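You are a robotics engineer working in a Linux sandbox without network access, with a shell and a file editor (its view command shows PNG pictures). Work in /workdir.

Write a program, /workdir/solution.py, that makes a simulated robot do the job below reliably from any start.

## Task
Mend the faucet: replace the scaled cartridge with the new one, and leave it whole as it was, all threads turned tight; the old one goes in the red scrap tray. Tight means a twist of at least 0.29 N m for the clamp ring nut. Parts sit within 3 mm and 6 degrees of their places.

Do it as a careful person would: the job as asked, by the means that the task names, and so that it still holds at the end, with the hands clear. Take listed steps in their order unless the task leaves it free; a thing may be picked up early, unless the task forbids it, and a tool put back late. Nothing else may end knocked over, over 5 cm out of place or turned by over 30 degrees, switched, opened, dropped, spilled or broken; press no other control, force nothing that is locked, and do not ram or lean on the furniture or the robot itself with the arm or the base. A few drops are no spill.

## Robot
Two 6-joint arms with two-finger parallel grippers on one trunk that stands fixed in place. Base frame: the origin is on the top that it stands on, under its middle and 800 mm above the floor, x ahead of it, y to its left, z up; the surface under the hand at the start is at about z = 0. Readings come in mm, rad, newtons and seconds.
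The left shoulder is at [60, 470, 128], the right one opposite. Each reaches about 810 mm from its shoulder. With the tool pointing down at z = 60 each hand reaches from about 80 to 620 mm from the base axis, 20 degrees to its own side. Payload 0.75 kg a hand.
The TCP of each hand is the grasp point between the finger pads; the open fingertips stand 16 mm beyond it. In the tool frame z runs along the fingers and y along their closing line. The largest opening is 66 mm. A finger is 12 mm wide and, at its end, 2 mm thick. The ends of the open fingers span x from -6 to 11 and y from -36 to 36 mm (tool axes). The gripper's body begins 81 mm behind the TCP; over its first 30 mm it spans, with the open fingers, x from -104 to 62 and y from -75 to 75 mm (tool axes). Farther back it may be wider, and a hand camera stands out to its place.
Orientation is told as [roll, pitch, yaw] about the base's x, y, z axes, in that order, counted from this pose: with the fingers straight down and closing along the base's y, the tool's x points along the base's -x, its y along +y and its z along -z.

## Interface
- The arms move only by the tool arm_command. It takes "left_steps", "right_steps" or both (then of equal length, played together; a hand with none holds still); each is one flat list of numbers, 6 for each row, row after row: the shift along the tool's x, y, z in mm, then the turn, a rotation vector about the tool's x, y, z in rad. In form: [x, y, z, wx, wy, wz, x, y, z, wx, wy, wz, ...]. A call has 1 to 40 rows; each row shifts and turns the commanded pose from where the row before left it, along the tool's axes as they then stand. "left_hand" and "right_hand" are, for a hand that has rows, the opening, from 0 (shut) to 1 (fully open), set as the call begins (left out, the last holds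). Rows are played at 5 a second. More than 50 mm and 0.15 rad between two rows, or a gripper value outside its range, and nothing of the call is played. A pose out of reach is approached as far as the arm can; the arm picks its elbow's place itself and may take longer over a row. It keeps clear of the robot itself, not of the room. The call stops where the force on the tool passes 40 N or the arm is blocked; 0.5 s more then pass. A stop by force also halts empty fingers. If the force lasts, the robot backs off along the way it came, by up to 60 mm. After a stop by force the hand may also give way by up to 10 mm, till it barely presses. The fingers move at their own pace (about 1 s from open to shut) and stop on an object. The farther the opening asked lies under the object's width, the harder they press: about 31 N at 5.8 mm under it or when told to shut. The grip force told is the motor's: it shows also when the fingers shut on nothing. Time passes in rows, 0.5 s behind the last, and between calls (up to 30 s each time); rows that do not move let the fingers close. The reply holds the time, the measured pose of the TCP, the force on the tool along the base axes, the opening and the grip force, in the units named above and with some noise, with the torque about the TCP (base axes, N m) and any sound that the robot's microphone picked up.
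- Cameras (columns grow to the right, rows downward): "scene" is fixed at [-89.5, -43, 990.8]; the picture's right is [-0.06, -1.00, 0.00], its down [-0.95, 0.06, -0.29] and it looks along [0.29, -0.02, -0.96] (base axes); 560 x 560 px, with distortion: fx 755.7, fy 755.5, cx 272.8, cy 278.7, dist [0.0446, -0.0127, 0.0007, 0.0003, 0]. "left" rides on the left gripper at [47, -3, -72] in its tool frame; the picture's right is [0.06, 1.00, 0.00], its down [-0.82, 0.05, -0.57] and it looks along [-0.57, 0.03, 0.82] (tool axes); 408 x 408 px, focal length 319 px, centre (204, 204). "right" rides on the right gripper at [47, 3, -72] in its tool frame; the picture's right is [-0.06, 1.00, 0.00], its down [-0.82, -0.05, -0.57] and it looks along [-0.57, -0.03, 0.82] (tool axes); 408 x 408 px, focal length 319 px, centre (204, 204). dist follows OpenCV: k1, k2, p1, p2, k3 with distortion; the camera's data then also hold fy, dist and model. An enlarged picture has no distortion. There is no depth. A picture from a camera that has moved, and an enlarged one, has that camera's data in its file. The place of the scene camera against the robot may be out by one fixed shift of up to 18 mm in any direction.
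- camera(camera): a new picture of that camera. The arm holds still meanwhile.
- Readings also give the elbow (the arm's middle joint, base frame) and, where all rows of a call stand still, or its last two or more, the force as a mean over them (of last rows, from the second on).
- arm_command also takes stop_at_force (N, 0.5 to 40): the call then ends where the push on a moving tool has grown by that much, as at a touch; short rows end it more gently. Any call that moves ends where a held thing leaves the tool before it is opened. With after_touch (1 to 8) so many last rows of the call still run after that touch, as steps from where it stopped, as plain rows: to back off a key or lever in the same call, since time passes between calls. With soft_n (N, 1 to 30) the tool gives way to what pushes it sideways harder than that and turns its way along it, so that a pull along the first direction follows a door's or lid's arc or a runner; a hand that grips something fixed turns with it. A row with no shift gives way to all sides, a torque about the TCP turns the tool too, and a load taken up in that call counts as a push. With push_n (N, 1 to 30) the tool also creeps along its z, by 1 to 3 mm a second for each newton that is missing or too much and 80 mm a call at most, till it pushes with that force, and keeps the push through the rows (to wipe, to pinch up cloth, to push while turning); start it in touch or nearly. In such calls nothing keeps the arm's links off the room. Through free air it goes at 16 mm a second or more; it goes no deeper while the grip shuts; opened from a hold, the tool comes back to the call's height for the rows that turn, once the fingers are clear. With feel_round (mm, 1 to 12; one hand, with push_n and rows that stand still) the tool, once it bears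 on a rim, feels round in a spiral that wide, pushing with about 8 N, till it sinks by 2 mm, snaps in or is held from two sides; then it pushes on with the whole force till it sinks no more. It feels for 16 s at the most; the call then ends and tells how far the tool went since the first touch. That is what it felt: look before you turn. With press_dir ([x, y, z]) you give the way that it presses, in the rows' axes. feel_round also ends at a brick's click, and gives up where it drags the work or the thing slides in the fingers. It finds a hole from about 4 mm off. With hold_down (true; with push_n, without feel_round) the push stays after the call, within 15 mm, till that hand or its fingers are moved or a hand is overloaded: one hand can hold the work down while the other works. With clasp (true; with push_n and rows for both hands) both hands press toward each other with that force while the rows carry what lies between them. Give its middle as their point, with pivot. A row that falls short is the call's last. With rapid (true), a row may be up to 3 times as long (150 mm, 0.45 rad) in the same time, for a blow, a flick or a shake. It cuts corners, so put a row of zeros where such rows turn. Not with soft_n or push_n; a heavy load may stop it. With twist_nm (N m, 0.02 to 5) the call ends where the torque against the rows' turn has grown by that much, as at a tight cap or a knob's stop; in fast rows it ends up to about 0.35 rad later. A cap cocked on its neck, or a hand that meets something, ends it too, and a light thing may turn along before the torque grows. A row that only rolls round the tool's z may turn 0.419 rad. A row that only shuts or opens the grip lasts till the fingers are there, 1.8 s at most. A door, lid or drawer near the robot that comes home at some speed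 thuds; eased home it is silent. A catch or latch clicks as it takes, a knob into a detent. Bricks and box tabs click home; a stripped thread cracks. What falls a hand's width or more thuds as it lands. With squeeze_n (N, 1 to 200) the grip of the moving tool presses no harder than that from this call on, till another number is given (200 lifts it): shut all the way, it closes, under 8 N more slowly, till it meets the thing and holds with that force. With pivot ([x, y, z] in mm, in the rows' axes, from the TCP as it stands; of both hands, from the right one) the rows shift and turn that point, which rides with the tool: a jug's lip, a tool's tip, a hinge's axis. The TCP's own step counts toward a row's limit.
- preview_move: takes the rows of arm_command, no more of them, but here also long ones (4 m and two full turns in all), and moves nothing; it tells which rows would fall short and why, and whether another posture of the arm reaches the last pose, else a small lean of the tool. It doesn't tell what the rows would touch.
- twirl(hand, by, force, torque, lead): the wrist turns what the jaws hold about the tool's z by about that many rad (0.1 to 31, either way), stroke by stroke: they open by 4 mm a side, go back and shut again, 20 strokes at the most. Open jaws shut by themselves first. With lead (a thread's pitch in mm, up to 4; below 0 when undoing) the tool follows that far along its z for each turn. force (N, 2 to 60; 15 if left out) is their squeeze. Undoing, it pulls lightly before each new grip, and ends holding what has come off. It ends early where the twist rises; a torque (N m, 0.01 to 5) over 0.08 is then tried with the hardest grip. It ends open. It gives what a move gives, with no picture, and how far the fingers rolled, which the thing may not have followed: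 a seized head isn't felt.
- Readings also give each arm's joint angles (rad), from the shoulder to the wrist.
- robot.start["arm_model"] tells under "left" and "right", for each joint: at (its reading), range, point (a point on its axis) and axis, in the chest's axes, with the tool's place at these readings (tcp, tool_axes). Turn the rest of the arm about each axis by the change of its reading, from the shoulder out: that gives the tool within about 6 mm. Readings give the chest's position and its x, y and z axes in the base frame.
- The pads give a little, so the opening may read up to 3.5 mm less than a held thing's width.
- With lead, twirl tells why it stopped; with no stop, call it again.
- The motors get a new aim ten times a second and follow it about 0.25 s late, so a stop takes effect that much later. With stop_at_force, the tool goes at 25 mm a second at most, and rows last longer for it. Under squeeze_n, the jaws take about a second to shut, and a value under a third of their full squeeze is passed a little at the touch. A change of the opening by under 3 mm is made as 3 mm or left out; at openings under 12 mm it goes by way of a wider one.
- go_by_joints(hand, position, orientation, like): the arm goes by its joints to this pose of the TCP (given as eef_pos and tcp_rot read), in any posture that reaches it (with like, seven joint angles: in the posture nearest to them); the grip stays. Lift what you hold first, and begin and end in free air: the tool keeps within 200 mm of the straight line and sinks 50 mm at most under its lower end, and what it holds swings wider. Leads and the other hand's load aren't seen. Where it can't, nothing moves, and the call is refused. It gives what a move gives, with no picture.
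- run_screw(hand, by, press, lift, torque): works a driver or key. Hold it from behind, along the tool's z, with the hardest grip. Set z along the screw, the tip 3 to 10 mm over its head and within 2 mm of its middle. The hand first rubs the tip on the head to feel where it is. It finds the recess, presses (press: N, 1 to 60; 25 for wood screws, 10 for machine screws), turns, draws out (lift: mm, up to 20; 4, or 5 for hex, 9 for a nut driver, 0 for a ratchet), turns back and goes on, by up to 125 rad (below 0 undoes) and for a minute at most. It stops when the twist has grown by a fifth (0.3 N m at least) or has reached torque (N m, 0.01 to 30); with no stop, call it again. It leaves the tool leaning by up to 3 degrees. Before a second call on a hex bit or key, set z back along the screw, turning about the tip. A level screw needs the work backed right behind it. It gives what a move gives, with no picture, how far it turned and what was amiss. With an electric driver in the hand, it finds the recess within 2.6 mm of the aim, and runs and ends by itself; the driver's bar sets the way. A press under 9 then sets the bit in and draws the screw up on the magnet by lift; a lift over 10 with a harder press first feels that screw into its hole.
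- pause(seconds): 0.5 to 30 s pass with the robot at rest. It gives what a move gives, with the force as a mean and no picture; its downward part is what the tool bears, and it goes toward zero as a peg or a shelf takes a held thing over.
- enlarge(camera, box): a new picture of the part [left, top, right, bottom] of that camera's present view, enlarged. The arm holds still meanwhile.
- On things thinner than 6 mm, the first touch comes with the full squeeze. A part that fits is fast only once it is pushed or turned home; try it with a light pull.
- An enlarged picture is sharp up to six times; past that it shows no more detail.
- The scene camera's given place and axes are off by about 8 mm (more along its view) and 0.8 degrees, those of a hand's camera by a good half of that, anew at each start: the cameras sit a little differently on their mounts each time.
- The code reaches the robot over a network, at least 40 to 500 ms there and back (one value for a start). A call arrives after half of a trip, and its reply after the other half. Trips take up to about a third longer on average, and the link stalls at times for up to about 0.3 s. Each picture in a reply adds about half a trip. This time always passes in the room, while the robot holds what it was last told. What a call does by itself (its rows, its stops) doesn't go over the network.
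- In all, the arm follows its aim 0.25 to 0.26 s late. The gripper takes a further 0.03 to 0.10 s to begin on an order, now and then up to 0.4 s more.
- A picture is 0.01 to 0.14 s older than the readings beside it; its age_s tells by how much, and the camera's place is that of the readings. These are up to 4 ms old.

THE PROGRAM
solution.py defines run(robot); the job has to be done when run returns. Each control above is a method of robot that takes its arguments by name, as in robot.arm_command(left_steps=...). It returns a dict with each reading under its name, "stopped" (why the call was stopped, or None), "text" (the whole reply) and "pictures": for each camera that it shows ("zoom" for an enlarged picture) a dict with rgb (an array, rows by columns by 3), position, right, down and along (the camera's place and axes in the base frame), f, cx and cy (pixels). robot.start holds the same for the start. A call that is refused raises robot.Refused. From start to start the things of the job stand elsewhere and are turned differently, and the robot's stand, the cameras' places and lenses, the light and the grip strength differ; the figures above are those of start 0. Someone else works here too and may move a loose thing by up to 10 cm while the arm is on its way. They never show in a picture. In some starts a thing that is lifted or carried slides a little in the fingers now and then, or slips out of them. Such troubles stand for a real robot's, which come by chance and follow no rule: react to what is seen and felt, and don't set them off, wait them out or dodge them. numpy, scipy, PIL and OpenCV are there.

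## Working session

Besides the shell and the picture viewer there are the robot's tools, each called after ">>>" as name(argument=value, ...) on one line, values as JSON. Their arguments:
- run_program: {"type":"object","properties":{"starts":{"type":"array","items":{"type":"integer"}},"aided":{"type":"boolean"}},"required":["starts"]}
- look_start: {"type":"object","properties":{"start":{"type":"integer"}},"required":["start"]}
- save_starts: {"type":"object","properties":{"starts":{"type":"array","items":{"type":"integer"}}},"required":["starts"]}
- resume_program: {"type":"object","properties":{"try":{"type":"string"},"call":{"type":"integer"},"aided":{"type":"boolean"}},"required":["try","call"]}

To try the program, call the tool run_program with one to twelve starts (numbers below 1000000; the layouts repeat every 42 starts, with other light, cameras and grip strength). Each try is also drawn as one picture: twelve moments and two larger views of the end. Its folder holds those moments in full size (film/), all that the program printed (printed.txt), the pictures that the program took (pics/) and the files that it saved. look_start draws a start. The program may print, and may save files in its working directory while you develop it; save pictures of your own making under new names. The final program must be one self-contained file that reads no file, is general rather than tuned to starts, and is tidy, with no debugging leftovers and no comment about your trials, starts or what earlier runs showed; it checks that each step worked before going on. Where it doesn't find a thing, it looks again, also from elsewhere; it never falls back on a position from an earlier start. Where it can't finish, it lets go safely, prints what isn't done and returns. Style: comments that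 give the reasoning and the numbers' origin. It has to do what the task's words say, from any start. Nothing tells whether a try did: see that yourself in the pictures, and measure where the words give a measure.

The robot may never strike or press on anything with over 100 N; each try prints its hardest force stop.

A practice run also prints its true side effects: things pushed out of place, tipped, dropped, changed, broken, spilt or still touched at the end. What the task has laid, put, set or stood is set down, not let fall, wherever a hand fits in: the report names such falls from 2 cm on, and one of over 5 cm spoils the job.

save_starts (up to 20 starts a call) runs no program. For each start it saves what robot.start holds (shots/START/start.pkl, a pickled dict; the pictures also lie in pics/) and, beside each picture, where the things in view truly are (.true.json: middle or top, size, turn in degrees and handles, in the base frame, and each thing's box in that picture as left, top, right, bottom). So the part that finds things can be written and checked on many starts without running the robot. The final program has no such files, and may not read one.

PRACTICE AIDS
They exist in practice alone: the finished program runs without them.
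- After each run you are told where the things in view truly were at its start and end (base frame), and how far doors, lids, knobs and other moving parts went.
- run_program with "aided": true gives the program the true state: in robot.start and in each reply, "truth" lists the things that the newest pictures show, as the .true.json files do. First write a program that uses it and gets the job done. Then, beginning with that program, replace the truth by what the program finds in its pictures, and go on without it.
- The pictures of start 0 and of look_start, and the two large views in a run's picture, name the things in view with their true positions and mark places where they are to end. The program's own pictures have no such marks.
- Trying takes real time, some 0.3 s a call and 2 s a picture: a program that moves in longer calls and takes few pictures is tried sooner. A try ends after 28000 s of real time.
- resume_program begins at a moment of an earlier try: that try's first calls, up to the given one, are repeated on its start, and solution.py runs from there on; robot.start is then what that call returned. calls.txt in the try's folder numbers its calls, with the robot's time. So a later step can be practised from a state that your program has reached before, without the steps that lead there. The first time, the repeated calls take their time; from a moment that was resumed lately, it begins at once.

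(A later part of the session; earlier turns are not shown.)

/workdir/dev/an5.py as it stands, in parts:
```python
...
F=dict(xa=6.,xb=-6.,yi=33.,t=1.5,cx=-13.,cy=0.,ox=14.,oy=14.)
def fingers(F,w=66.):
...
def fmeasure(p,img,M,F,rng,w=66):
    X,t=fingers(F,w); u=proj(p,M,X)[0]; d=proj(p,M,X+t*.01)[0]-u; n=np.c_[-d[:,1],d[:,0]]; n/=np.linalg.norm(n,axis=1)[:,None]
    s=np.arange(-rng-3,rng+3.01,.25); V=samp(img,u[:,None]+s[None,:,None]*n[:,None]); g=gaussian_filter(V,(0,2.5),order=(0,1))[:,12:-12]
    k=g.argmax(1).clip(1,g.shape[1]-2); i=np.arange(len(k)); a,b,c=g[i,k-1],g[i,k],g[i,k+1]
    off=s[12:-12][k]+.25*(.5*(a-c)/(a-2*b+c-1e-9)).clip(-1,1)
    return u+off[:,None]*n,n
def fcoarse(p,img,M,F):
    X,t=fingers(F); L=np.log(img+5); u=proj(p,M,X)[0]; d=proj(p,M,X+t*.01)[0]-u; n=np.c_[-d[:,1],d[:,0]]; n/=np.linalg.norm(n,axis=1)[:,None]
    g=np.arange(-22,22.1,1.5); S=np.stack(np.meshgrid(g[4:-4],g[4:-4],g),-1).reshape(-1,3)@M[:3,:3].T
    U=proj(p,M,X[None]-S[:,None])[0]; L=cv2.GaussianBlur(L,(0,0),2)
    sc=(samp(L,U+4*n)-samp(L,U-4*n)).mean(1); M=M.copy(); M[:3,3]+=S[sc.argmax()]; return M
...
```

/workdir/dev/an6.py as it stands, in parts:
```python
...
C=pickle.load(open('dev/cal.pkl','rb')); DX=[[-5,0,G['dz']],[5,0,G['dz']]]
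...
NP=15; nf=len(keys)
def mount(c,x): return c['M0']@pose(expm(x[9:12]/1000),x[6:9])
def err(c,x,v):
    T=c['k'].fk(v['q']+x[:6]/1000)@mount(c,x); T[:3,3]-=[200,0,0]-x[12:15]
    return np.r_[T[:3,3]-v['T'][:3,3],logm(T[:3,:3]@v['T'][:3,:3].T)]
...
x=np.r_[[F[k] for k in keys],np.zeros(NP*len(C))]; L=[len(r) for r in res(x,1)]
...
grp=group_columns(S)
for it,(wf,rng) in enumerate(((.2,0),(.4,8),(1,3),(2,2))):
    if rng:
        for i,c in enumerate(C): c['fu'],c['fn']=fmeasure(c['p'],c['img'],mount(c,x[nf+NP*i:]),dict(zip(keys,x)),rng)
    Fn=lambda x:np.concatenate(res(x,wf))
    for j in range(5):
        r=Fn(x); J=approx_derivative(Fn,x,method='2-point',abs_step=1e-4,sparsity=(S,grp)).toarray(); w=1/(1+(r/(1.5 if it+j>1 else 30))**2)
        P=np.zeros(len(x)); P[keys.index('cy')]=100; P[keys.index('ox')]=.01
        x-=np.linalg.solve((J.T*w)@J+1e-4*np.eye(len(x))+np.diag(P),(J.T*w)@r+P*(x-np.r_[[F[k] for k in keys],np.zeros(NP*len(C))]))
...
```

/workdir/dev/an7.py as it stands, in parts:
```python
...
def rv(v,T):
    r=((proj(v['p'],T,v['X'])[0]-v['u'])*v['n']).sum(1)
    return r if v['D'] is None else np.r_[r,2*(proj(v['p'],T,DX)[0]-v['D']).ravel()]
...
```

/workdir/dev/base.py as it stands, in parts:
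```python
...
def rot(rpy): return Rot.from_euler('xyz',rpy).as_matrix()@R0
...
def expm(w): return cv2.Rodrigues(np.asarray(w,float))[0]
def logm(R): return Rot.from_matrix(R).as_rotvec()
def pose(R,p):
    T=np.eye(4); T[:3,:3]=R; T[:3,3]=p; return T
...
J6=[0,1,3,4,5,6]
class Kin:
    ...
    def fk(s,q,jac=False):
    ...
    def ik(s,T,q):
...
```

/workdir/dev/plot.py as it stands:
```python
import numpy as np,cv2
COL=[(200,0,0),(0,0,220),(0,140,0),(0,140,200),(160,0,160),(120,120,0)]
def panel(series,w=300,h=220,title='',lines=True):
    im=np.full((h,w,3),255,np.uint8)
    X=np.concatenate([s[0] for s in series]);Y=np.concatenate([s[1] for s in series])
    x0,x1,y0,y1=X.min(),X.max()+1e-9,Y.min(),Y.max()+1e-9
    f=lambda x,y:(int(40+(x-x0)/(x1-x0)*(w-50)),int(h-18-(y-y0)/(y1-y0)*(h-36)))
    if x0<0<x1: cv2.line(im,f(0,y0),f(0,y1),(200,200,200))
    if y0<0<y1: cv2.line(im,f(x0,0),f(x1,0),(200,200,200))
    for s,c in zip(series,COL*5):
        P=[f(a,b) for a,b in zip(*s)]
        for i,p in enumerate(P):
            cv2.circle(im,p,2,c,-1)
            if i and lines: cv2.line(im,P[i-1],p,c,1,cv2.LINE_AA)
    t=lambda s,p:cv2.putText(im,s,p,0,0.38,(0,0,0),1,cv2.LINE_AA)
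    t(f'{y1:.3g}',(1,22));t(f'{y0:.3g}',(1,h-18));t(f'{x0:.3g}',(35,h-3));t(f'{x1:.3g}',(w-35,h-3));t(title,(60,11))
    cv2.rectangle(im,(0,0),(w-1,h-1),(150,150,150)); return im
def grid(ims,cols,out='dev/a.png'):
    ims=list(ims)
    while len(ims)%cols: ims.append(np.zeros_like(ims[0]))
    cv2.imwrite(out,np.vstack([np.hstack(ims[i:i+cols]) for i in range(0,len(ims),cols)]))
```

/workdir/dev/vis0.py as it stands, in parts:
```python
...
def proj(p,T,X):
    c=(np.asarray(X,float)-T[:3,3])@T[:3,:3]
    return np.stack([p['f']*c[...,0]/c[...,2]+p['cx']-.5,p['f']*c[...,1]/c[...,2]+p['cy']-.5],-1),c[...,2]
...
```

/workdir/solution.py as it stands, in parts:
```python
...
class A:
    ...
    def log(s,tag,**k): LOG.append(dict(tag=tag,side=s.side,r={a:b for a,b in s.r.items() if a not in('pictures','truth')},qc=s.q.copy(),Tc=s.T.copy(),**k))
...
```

```bash
cd /workdir; sed -i "s/v\['q'\]+x/v['qt']+x/; s/F.update(xa=7.5.*/F.update(xa=9,xb=-2.5,cx=-8,ox=13.5,oy=8,t=1.6,yi=33.3)/; s/P\[keys.index('ox')\]=.01/P[keys.index('ox')]=.01; P[keys.index('t')]=1000/; s/(.2,0),(.4,8),(1,3),(2,2)/(.2,0),(.4,8),(1,5),(1,3),(2,2),(2,2)/; /if i<2: print(E)/d" dev/an6.py; cat >> dev/an6.py <<'E'
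ims=[]
for i,c in enumerate(C[:3]):
    im=cv2.resize(cv2.cvtColor((c['img']*1.8).clip(0,255).astype(np.uint8),cv2.COLOR_GRAY2BGR),None,fx=3,fy=3,interpolation=cv2.INTER_CUBIC)
    for q in proj(c['p'],mount(c,x[nf+NP*i:]),fingers(dict(zip(keys,x)))[0])[0]: cv2.circle(im,tuple((q*3+1.5).astype(int)),1,(0,0,255),-1)
    ims.append(im[380:800])
grid(ims[:2],1)
E
python3 dev/an6.py
```

```text
{'xa': 6.64, 'xb': -3.9, 'yi': 34.71, 't': 1.6, 'cx': -8.66, 'cy': 0.02, 'ox': 13.59, 'oy': -4.6}
{'xa': 9.76, 'xb': -2.03, 'yi': 33.53, 't': 1.61, 'cx': -7.16, 'cy': 0.04, 'ox': 14.48, 'oy': -2.98}
{'xa': 8.3, 'xb': -1.8, 'yi': 33.43, 't': 1.59, 'cx': -7.24, 'cy': 0.18, 'ox': 16.42, 'oy': -3.23}
{'xa': 8.32, 'xb': -1.81, 'yi': 33.42, 't': 1.59, 'cx': -7.34, 'cy': 0.23, 'ox': 15.6, 'oy': -0.38}
{'xa': 8.31, 'xb': -1.81, 'yi': 33.42, 't': 1.58, 'cx': -7.93, 'cy': 0.54, 'ox': 14.76, 'oy': 2.61}
{'xa': 8.3, 'xb': -1.83, 'yi': 33.43, 't': 1.58, 'cx': -7.99, 'cy': 0.56, 'ox': 13.84, 'oy': 5.76}
008_start23left dq [-19.   2.   6.  52.   5.  -7.] m [-2.91 -1.78 -9.48] [ -2. -10.  -4.] b [-0.57  1.87  1.  ] | med err [0.22 0.18 0.24 0.03 0.05 0.02] fing 0.29
008_start23right dq [  2.   7.   6. -24.  -4. -16.] m [-3.82 -2.35 -0.53] [-1. -6.  4.] b [-3.86  1.69  1.09] | med err [0.14 0.28 0.23 0.07 0.02 0.1 ] fing 0.2
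008_start25left dq [ -9. -11.  15.  45. -47. -39.] m [-0.1  -3.04  0.67] [ 2.  9. -2.] b [-3.92  2.61  2.81] | med err [0.09 0.21 0.22 0.03 0.03 0.03] fing 0.13
008_start25right dq [ 12.  -6.   5. -41.  -5.   8.] m [-1.54 -0.82 -4.49] [-1. -5.  6.] b [-0.01  3.15 -0.26] | med err [0.14 0.15 0.3  0.04 0.03 0.05] fing 0.13
008_start67left dq [ -9. -12.  11.  45. -42. -39.] m [-0.11 -2.32 -2.12] [-15.   8.  -4.] b [-3.65  2.05  1.45] | med err [0.29 0.78 0.25 0.06 0.07 0.07] fing 0.15
008_start67right dq [ 12.  -5.   6. -41.  -6.   8.] m [-1.07 -0.6   4.71] [-7. -1.  7.] b [-0.06  3.17  0.28] | med err [0.15 0.36 0.26 0.09 0.03 0.05] fing 0.15
008_start77left dq [ -8. -16.  14.  33.   9.  -9.] m [ 0.17 -0.64  5.25] [-9. -1. -3.] b [6.2  0.4  0.39] | med err [0.3  0.48 0.23 0.07 0.04 0.06] fing 0.14
008_start77right dq [  1.  -8.   5.  -2. -30. -11.] m [-1.64  2.13 -0.66] [-1. -5. -4.] b [-4.25  0.87 -0.4 ] | med err [0.08 0.39 0.28 0.06 0.04 0.05] fing 0.14
007_start4left dq [-20.  -5.   7.  49. -15.  22.] m [  0.5   -6.26 -11.94] [-3.  4.  5.] b [-2.75  1.95  2.59] | med err [0.32 0.4  0.25 0.05 0.02 0.06] fing 0.35
007_start4right dq [ -7.  -2.   8.   8. -20. -19.] m [-0.99  5.36  1.89] [-1. -5. -4.] b [-5.12  1.57  0.23] | med err [0.24 0.3  0.34 0.06 0.04 0.05] fing 0.22
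007_start46left dq [-18. -14.  18.  49. -16.  23.] m [-6.14 -1.4   3.12] [-12.   5.  -6.] b [-0.81  0.36  1.33] | med err [0.34 0.32 0.35 0.05 0.09 0.05] fing 0.41
007_start46right dq [ -8.  -1.  10.   7. -22. -21.] m [2.08 0.43 1.67] [-9. 12.  8.] b [-5.78  1.59  1.33] | med err [0.25 0.31 0.34 0.06 0.07 0.02] fing 0.19
```

View /workdir/dev/a.png

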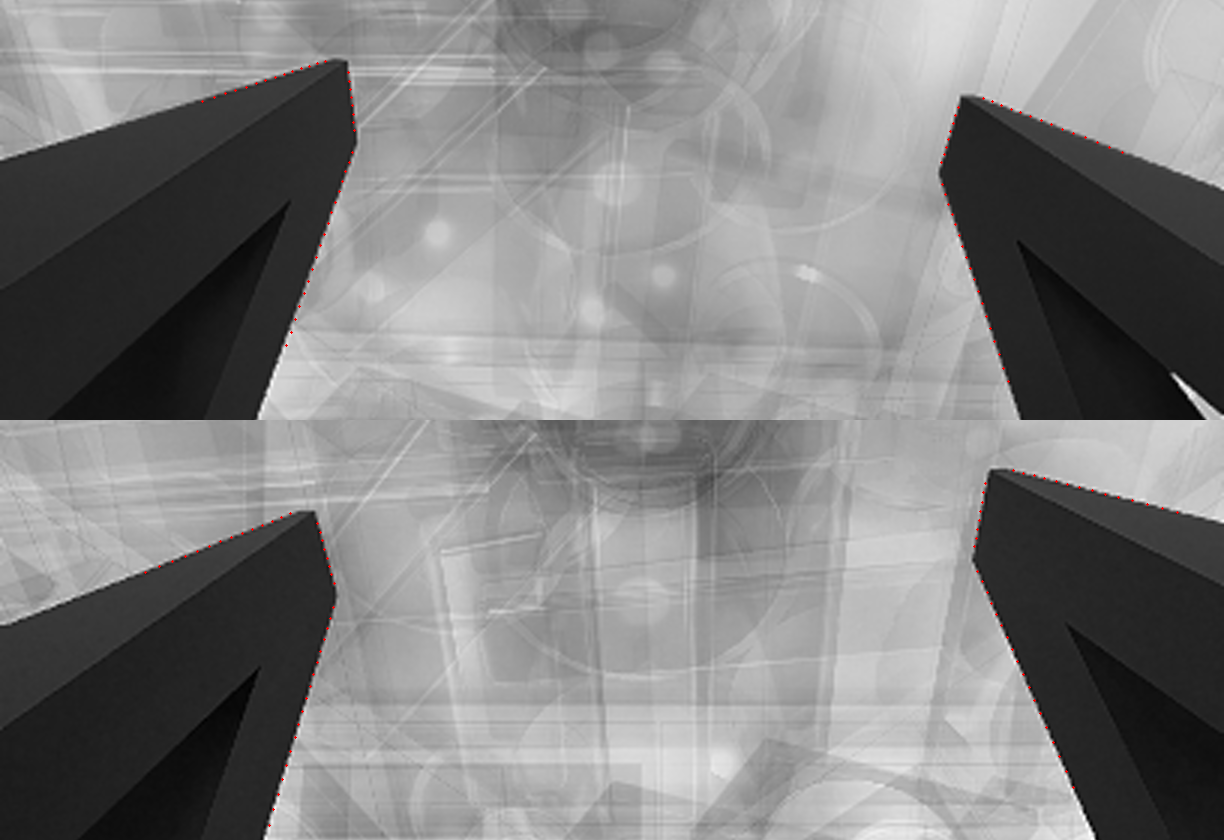

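```bash
cd /workdir; sed -i "s/F.update(xa=9.*/F.update(xa=8.3,xb=-1.83,cx=-8,cy=.56,ox=12.3,oy=11,t=1.6,yi=33.43)/; s/enumerate(((.2,0).*/enumerate(((.05,0),(.1,10),(.4,8),(1,5),(1,3))+((2,2),)*7):/; s/^    Fn=lambda/    if it<2: x[:nf]=[F[k] for k in keys]\n    Fn=lambda/; s/^        x-=np/        if it<3: P[:nf]=1e4\n        x-=np/" dev/an6.py; python3 dev/an6.py
```

```text
{'xa': 8.3, 'xb': -1.83, 'yi': 33.43, 't': 1.6, 'cx': -8.0, 'cy': 0.56, 'ox': 12.3, 'oy': 11.0}
{'xa': 8.3, 'xb': -1.83, 'yi': 33.43, 't': 1.6, 'cx': -8.0, 'cy': 0.56, 'ox': 12.3, 'oy': 11.0}
{'xa': 8.3, 'xb': -1.83, 'yi': 33.43, 't': 1.6, 'cx': -8.0, 'cy': 0.56, 'ox': 12.3, 'oy': 11.0}
{'xa': 8.31, 'xb': -1.8, 'yi': 33.41, 't': 1.6, 'cx': -8.32, 'cy': 0.75, 'ox': 13.42, 'oy': 7.41}
{'xa': 8.31, 'xb': -1.8, 'yi': 33.41, 't': 1.6, 'cx': -8.31, 'cy': 0.75, 'ox': 13.31, 'oy': 7.71}
{'xa': 8.32, 'xb': -1.8, 'yi': 33.41, 't': 1.59, 'cx': -8.84, 'cy': 1.03, 'ox': 13.26, 'oy': 7.89}
{'xa': 8.31, 'xb': -1.81, 'yi': 33.41, 't': 1.59, 'cx': -8.84, 'cy': 1.03, 'ox': 13.26, 'oy': 7.85}
{'xa': 8.31, 'xb': -1.81, 'yi': 33.41, 't': 1.59, 'cx': -8.84, 'cy': 1.02, 'ox': 13.26, 'oy': 7.85}
{'xa': 8.31, 'xb': -1.81, 'yi': 33.41, 't': 1.59, 'cx': -8.84, 'cy': 1.02, 'ox': 13.26, 'oy': 7.84}
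{'xa': 8.31, 'xb': -1.81, 'yi': 33.41, 't': 1.59, 'cx': -8.84, 'cy': 1.02, 'ox': 13.26, 'oy': 7.84}
{'xa': 8.31, 'xb': -1.81, 'yi': 33.41, 't': 1.59, 'cx': -8.84, 'cy': 1.02, 'ox': 13.26, 'oy': 7.85}
{'xa': 8.31, 'xb': -1.81, 'yi': 33.41, 't': 1.59, 'cx': -8.84, 'cy': 1.02, 'ox': 13.26, 'oy': 7.84}
008_start23left dq [-19.   2.   6.  52.   5.  -7.] m [-2.99 -1.81 -9.45] [-2. -9. -4.] b [-0.51  1.93  1.03] | med err [0.22 0.18 0.24 0.03 0.05 0.02] fing 0.22
008_start23right dq [  2.   8.   6. -24.  -4. -15.] m [-3.87 -2.39 -0.48] [-1. -5.  3.] b [-3.87  1.69  1.18] | med err [0.15 0.28 0.24 0.07 0.02 0.1 ] fing 0.17
008_start25left dq [ -9. -11.  15.  45. -47. -39.] m [-0.1  -3.08  0.71] [ 2.  9. -1.] b [-3.95  2.64  2.88] | med err [0.08 0.21 0.22 0.03 0.03 0.03] fing 0.12
008_start25right dq [ 12.  -5.   5. -41.  -5.   8.] m [-1.55 -0.84 -4.49] [-1. -4.  6.] b [-0.03  3.14 -0.24] | med err [0.14 0.15 0.29 0.04 0.03 0.05] fing 0.12
008_start67left dq [ -9. -12.  11.  45. -42. -38.] m [-0.11 -2.35 -2.09] [-15.   8.  -4.] b [-3.67  2.06  1.51] | med err [0.29 0.77 0.24 0.06 0.07 0.07] fing 0.13
008_start67right dq [ 12.  -5.   6. -41.  -6.   8.] m [-1.08 -0.63  4.77] [-7. -0.  7.] b [-0.05  3.14  0.36] | med err [0.14 0.35 0.25 0.09 0.03 0.05] fing 0.13
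008_start77left dq [ -8. -16.  14.  33.   9.  -8.] m [ 0.17 -0.66  5.3 ] [-9. -1. -3.] b [6.22 0.44 0.46] | med err [0.3  0.49 0.23 0.07 0.04 0.06] fing 0.12
008_start77right dq [  1.  -8.   5.  -2. -30. -11.] m [-1.65  2.12 -0.63] [-1. -5. -5.] b [-4.24  0.87 -0.37] | med err [0.07 0.38 0.29 0.06 0.04 0.05] fing 0.13
007_start4left dq [-20.  -4.   7.  49. -15.  22.] m [  0.47  -6.26 -11.93] [-3.  4.  5.] b [-2.75  2.01  2.69] | med err [0.32 0.39 0.25 0.05 0.03 0.06] fing 0.28
007_start4right dq [ -7.  -2.   8.   8. -20. -19.] m [-1.01  5.34  1.93] [-1. -5. -5.] b [-5.11  1.54  0.29] | med err [0.23 0.3  0.34 0.06 0.03 0.05] fing 0.21
007_start46left dq [-18. -14.  18.  49. -16.  23.] m [-6.14 -1.41  3.15] [-12.   5.  -6.] b [-0.79  0.38  1.33] | med err [0.31 0.33 0.34 0.05 0.09 0.05] fing 0.43
007_start46right dq [ -7.  -1.  10.   7. -22. -20.] m [2.09 0.41 1.72] [-9. 12.  8.] b [-5.56  1.54  1.34] | med err [0.22 0.28 0.35 0.04 0.07 0.02] fing 0.15
```

```bash
cd /workdir
sed -n '1,/^keys=/p' dev/an6.py > dev/an7.py; cat >> dev/an7.py <<'E'
F.update(xa=8.31,xb=-1.81,yi=33.41,t=1.59,cx=-8.84,cy=1.02,ox=13.26,oy=7.84); FX=fingers(F)[0]
def mount(c,x): return c['M0']@pose(expm(x[9:12]/1000),x[6:9])
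def tq(k,q):
    T=np.eye(4); A=[];P=[]
    for i in range(6):
        A.append(T[:3,:3]@k.ax[i]); P.append(T[:3,:3]@k.pt[i]+T[:3,3])
        R=expm(k.ax[i]*(q[i]-k.q0[i])); T=T@pose(R,k.pt[i]-R@k.pt[i])
    T=T@k.T0; M=[(.8,(P[1]+P[2])/2,1),(.8,(P[2]+P[4])/2,2),(.9,(T@[-10,0,-115,1])[:3],5)]
    return np.array([sum(A[j]@np.cross(c-P[j],[0,0,-9.81*m/1000]) for m,c,l in M if l>=j) for j in range(6)])
def err(c,x,v):
    T=c['k'].fk(v['qt']+(x[:6]+np.r_[0,x[15:19],0]*(v['tq']-c['V'][0]['tq']))/1000)@mount(c,x); T[:3,3]-=[200,0,0]-x[12:15]
    return np.r_[T[:3,3]-v['T'][:3,3],logm(T[:3,:3]@v['T'][:3,:3].T)]
for i,c in enumerate(C):
    for v in c['V']: v['tq']=tq(c['k'],v['qt'])
    c['fu'],c['fn']=fmeasure(c['p'],c['img'],fcoarse(c['p'],c['img'],c['M0'],F),F,5)
    o=least_squares(lambda y:np.r_[np.concatenate([v['L']@err(c,y,v) for v in c['V']]),((proj(c['p'],mount(c,y),FX)[0]-c['fu'])*c['fn']).sum(1),y/np.r_[[40]*6,[15]*3,[8]*3,[4]*3,10,10,30,30]],np.zeros(19),loss='soft_l1',max_nfev=40)
    y=o.x;E=np.array([err(c,y,v)*[1,1,1,57,57,57] for v in c['V']])
    print(c['name'],'dq',y[:6].round(),'b',y[12:15],'flex',y[15:],'| med err',np.median(np.abs(E),0))
    if i in(0,4):
        for e,v in zip(E,c['V']): print('    ',e,v['tq'][1:5],len(v['u']),np.mean(np.abs(rv(v,v['T']))<.5).round(2),v['D'] is None)
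E
python3 dev/an7.py
```

```text
008_start23left dq [-20.   1.   4.  53.   8.  -8.] b [-1.    1.36  0.13] flex [ 0.72  2.8  -2.72 10.61] | med err [0.23 0.23 0.16 0.02 0.06 0.03]
     [-0.    0.03 -0.01  0.   -0.03  0.04] [7.86 3.78 0.08 0.01] 113 1.0 False
     [-0.28 -0.3   0.35  0.06  0.02  0.01] [7.89 3.83 0.09 0.  ] 90 1.0 False
     [ 0.12  0.13 -0.09  0.01  0.1   0.03] [7.92 3.84 0.04 0.06] 151 0.99 False
     [ 0.29  0.38 -0.2  -0.    0.06 -0.01] [ 7.94  3.83 -0.02  0.06] 205 0.99 False
     [ 0.18  0.07 -0.09 -0.    0.05  0.01] [ 7.82  3.71  0.08 -0.06] 172 0.99 False
     [ 0.13 -0.25  0.09 -0.   -0.04 -0.02] [ 7.79  3.67  0.03 -0.1 ] 169 0.99 False
     [-0.36 -0.23 -0.19 -0.01  0.07 -0.04] [ 6.4   3.88 -0.03  0.06] 203 0.95 False
     [-1.01 -8.88  3.73  0.67 -0.52 -0.32] [ 5.48  3.74 -0.23 -0.06] 228 0.93 True
     [-0.47  0.22  0.1  -0.1  -0.05 -0.16] [6.51 3.93 0.19 0.11] 173 0.96 False
     [ 0.5  -0.19  8.73  0.03  1.06  0.03] [6.34 3.83 0.23 0.01] 95 0.99 True
     [ 0.03 -0.02 -0.56  0.03 -0.07  0.04] [ 6.93  3.72 -0.05 -0.04] 247 0.98 False
     [ 0.13  0.24  0.14 -0.08 -0.    0.02] [8.42 3.76 0.08 0.  ] 101 0.98 False
008_start23right dq [  5.   4.   6. -24.  -1. -12.] b [-2.09  2.26 -0.73] flex [ 1.16  7.59 -6.52  7.15] | med err [0.05 0.34 0.29 0.06 0.04 0.09]
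008_start25left dq [ -9. -15.  19.  45. -47. -39.] b [-3.58  1.69  2.03] flex [ 0.69 -4.93  1.49  8.28] | med err [0.13 0.12 0.2  0.02 0.04 0.04]
008_start25right dq [ 14. -10.  10. -41.  -5.  10.] b [ 1.18  3.83 -0.85] flex [ 0.69 -6.07 -2.35 10.21] | med err [0.11 0.2  0.23 0.03 0.04 0.05]
008_start67left dq [ -8. -21.  22.  45. -44. -38.] b [-2.63  0.25  0.24] flex [ 1.24 -0.8   1.43 13.15] | med err [0.48 0.44 0.23 0.07 0.09 0.08]
     [ 0.   -0.03 -0.02  0.02  0.02  0.01] [7.86 3.78 0.08 0.  ] 100 1.0 False
     [-3.85  0.39  0.06 -0.13 -0.47  0.05] [7.88 3.83 0.08 0.  ] 91 0.99 True
     [ 0.16 -0.11  0.24  0.06  0.06 -0.07] [7.92 3.83 0.04 0.06] 140 0.96 False
     [-0.05  0.16 -0.21 -0.03 -0.03 -0.08] [ 7.92  3.84 -0.02  0.07] 186 0.99 False
     [ 0.11 -0.04  0.09 -0.02 -0.05  0.08] [ 7.8   3.71  0.08 -0.06] 165 0.99 False
     [ 1.72  9.46  0.43 -0.83  0.21  0.27] [ 7.77  3.67  0.02 -0.1 ] 178 0.97 True
     [ 0.54 -4.19  0.38  0.22  0.12 -0.09] [ 6.38  3.88 -0.03  0.06] 186 0.92 True
     [-1.74 -8.6   4.17  0.53 -0.74 -0.15] [ 5.5   3.73 -0.23 -0.06] 216 0.89 True
     [-0.01  0.05 -0.39 -0.08 -0.01 -0.06] [6.51 3.94 0.19 0.11] 178 0.95 False
     [-0.54  1.65  6.44 -0.11  0.69  0.06] [6.35 3.83 0.23 0.01] 86 0.99 True
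     [-0.65 -0.62 -0.15  0.03 -0.12  0.04] [ 6.92  3.72 -0.05 -0.04] 201 0.99 False
     [ 0.41  0.49 -0.08 -0.03 -0.02 -0.12] [8.38 3.77 0.08 0.  ] 109 0.96 False
008_start67right dq [ 15.  -8.   9. -41.  -6.  11.] b [1.22 3.33 0.09] flex [ 0.51 -2.29 -4.06  0.78] | med err [0.18 0.4  0.21 0.1  0.05 0.05]
008_start77left dq [-12. -13.  10.  33.  11. -12.] b [4.37 0.37 0.41] flex [-0.54 -1.37  1.75 -3.36] | med err [0.32 0.79 0.3  0.09 0.05 0.06]
008_start77right dq [  4. -10.   9.  -2. -30.  -9.] b [-2.97  1.04 -0.72] flex [ 0.56  1.09 -4.73 -3.18] | med err [0.13 0.35 0.37 0.04 0.02 0.05]
007_start4left dq [-10. -27.  31.  50. -17.  32.] b [ 3.82 -1.23 -1.23] flex [ 3.09 -5.41  0.37  9.88] | med err [0.25 0.58 0.34 0.03 0.04 0.05]
007_start4right dq [ -1.  -8.  12.   8. -19. -13.] b [-1.93  2.05 -1.29] flex [ 1.31  5.22 -7.19 -8.17] | med err [0.17 0.15 0.34 0.03 0.06 0.04]
007_start46left dq [-10. -24.  29.  50. -18.  31.] b [ 3.91 -0.63 -0.67] flex [ 1.24  4.98 -3.26 -5.01] | med err [0.26 0.22 0.29 0.05 0.07 0.05]
007_start46right dq [ -1. -10.  18.   6. -21. -14.] b [-2.09  3.07 -1.02] flex [ 1.82  2.88 -2.21  5.81] | med err [0.22 0.31 0.4  0.04 0.05 0.03]
```

```bash
cd /workdir; cat > dev/an8.py <<'E'
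import sys,glob; sys.path.insert(0,'dev')
from vis0 import *
from plot import *
np.set_printoptions(precision=2,suppress=True,linewidth=170)
def tq(k,q):
    T=np.eye(4); A=[];P=[]
    for i in range(6):
        A.append(T[:3,:3]@k.ax[i]); P.append(T[:3,:3]@k.pt[i]+T[:3,3])
        R=expm(k.ax[i]*(q[i]-k.q0[i])); T=T@pose(R,k.pt[i]-R@k.pt[i])
    T=T@k.T0; M=[(.8,(P[1]+P[2])/2,1),(.8,(P[2]+P[4])/2,2),(.9,(T@[-10,0,-115,1])[:3],5)]
    return np.array([sum(A[j]@np.cross(c-P[j],[0,0,-9.81*m/1000]) for m,c,l in M if l>=j) for j in range(6)])
R=[]
for f in sorted(glob.glob('runs/00[78]_*/log.pkl')):
    D=pickle.load(open(f,'rb'))
    for side in('left','right'):
        k=Kin(D['start'],side); pq=None
        for l in D['log']:
            if l['side']!=side or 'pic' in l or l['tag']=='grip': continue
            r=l['r']; q=k.ik(pose(rot(r[side+'_tcp_rot']),r[side+'_eef_pos']),np.array(r[side+'_joint angles'])[J6]); T,J=k.fk(q,True); J[:3]/=1000
            if pq is not None: R.append(dict(f=f,e=l['qc']-q,J=J,tq=tq(k,q),F=np.array(r.get(side+'_mean force',r[side+'_contact_force'])),M=np.array(r[side+'_moment']),dq=q-pq,tag=l['tag']))
            pq=q
def pred(x,r,mode):
    tau=-(x[:6]*r['e']+x[6:12]*r['tq'])
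    if mode==0: return np.linalg.pinv(r['J'][:3].T)@tau
    if mode==1: return np.linalg.solve(r['J'].T,tau)[:3]
for mode in(0,1):
    o=least_squares(lambda x:np.concatenate([pred(x,r,mode)-r['F'] for r in R]),np.r_[43,265,227,10,37,10,np.full(6,.6)],loss='soft_l1')
    print(mode,o.x,np.median(np.abs(o.fun)))
for j in range(3):
    A=np.array([np.linalg.pinv(r['J'][3:,3:].T)[j]*r['e'][3:] for r in R]); b=np.array([r['M'][j] for r in R]); c=np.linalg.lstsq(A,b,rcond=None)[0]; print('M',j,c,np.std(b),np.std(A@c-b))
ims=[]
for j in range(6):
    S=[r for r in R if r['tag']!='hys' and abs(r['dq'][j])>.03]
    ims.append(panel([(np.array([r['tq'][j] if j in(1,2,3,4) else r['dq'][j] for r in S if np.sign(r['dq'][j])==sg]),np.array([r['e'][j]*1000 for r in S if np.sign(r['dq'][j])==sg])) for sg in(1,-1)],400,300,f'j{j}',False))
grid(ims,3)
E
python3 dev/an8.py
```

```text
0 [     -6.55     103.28     422.39      20.03     354.93 -265042.32 1240664.81       0.19       1.11       1.9        6.23  -44217.45] 1.9240586487307634
1 [  45.26  123.32   85.38 -150.27 -221.6    13.21 2626.23    0.26    0.22    4.05    0.42    8.85] 1.3765447324310782
M 0 [ 15.83   2.13 -26.14] 0.0714120094059242 0.06850620509582661
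M 1 [-11.52  -6.77  -5.56] 0.06947223189582669 0.05788844046160897
M 2 [  7.23 -12.86 -13.18] 0.09105918429376704 0.047453701840011527
```

View /workdir/dev/a.png

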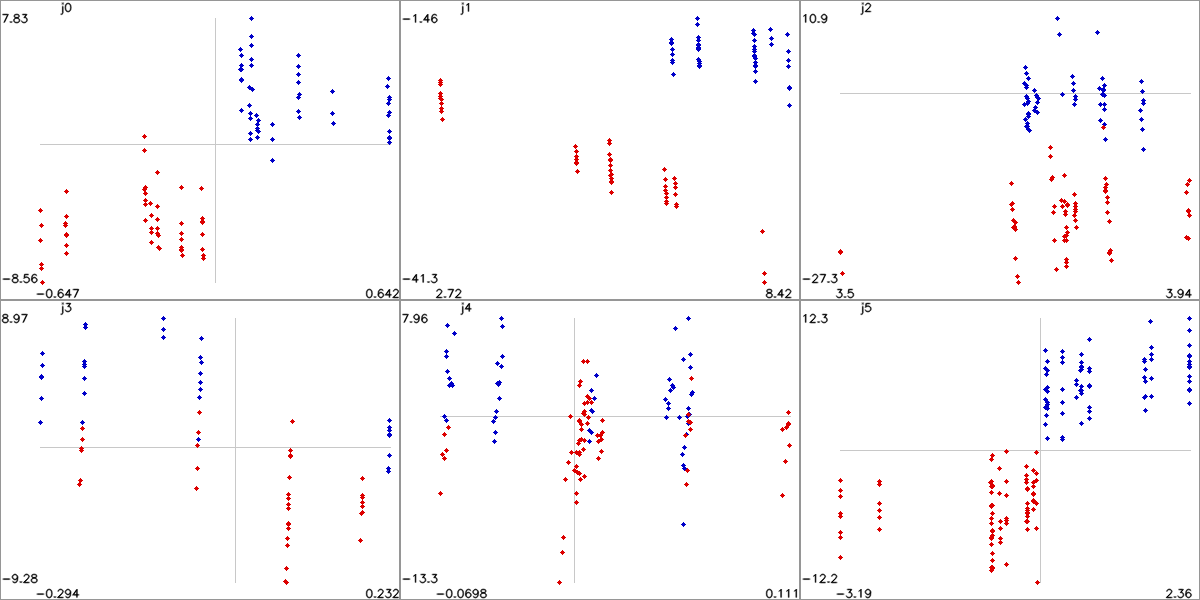

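```bash
cd /workdir; sed -n '1,/^def pred/p' dev/an8.py | head -n -1 > dev/an9.py; cat >> dev/an9.py <<'E'
ims=[]
for mode in (0,1):
  for j in range(3):
    X=[];Y=[]
    for r in R:
        J=r['J']; Jv=J[:3,:3].copy()
        if mode: Jv=Jv+np.cross(J[3:,:3].T,[0,0,.2]).T
        X.append(r['e'][j]*1000+(r['tq'][j]*[0,2.1,2.7][j])); Y.append((Jv.T@r['F'])[j])
    X=np.array(X);Y=np.array(Y);h=np.array([r['tag']=='hys' for r in R]); ims.append(panel([(X[h],Y[h]),(X[~h],Y[~h])],400,300,f'j{j} mode{mode}',False))
grid(ims,3)
E
python3 dev/an9.py
```

```text
(no output)
```

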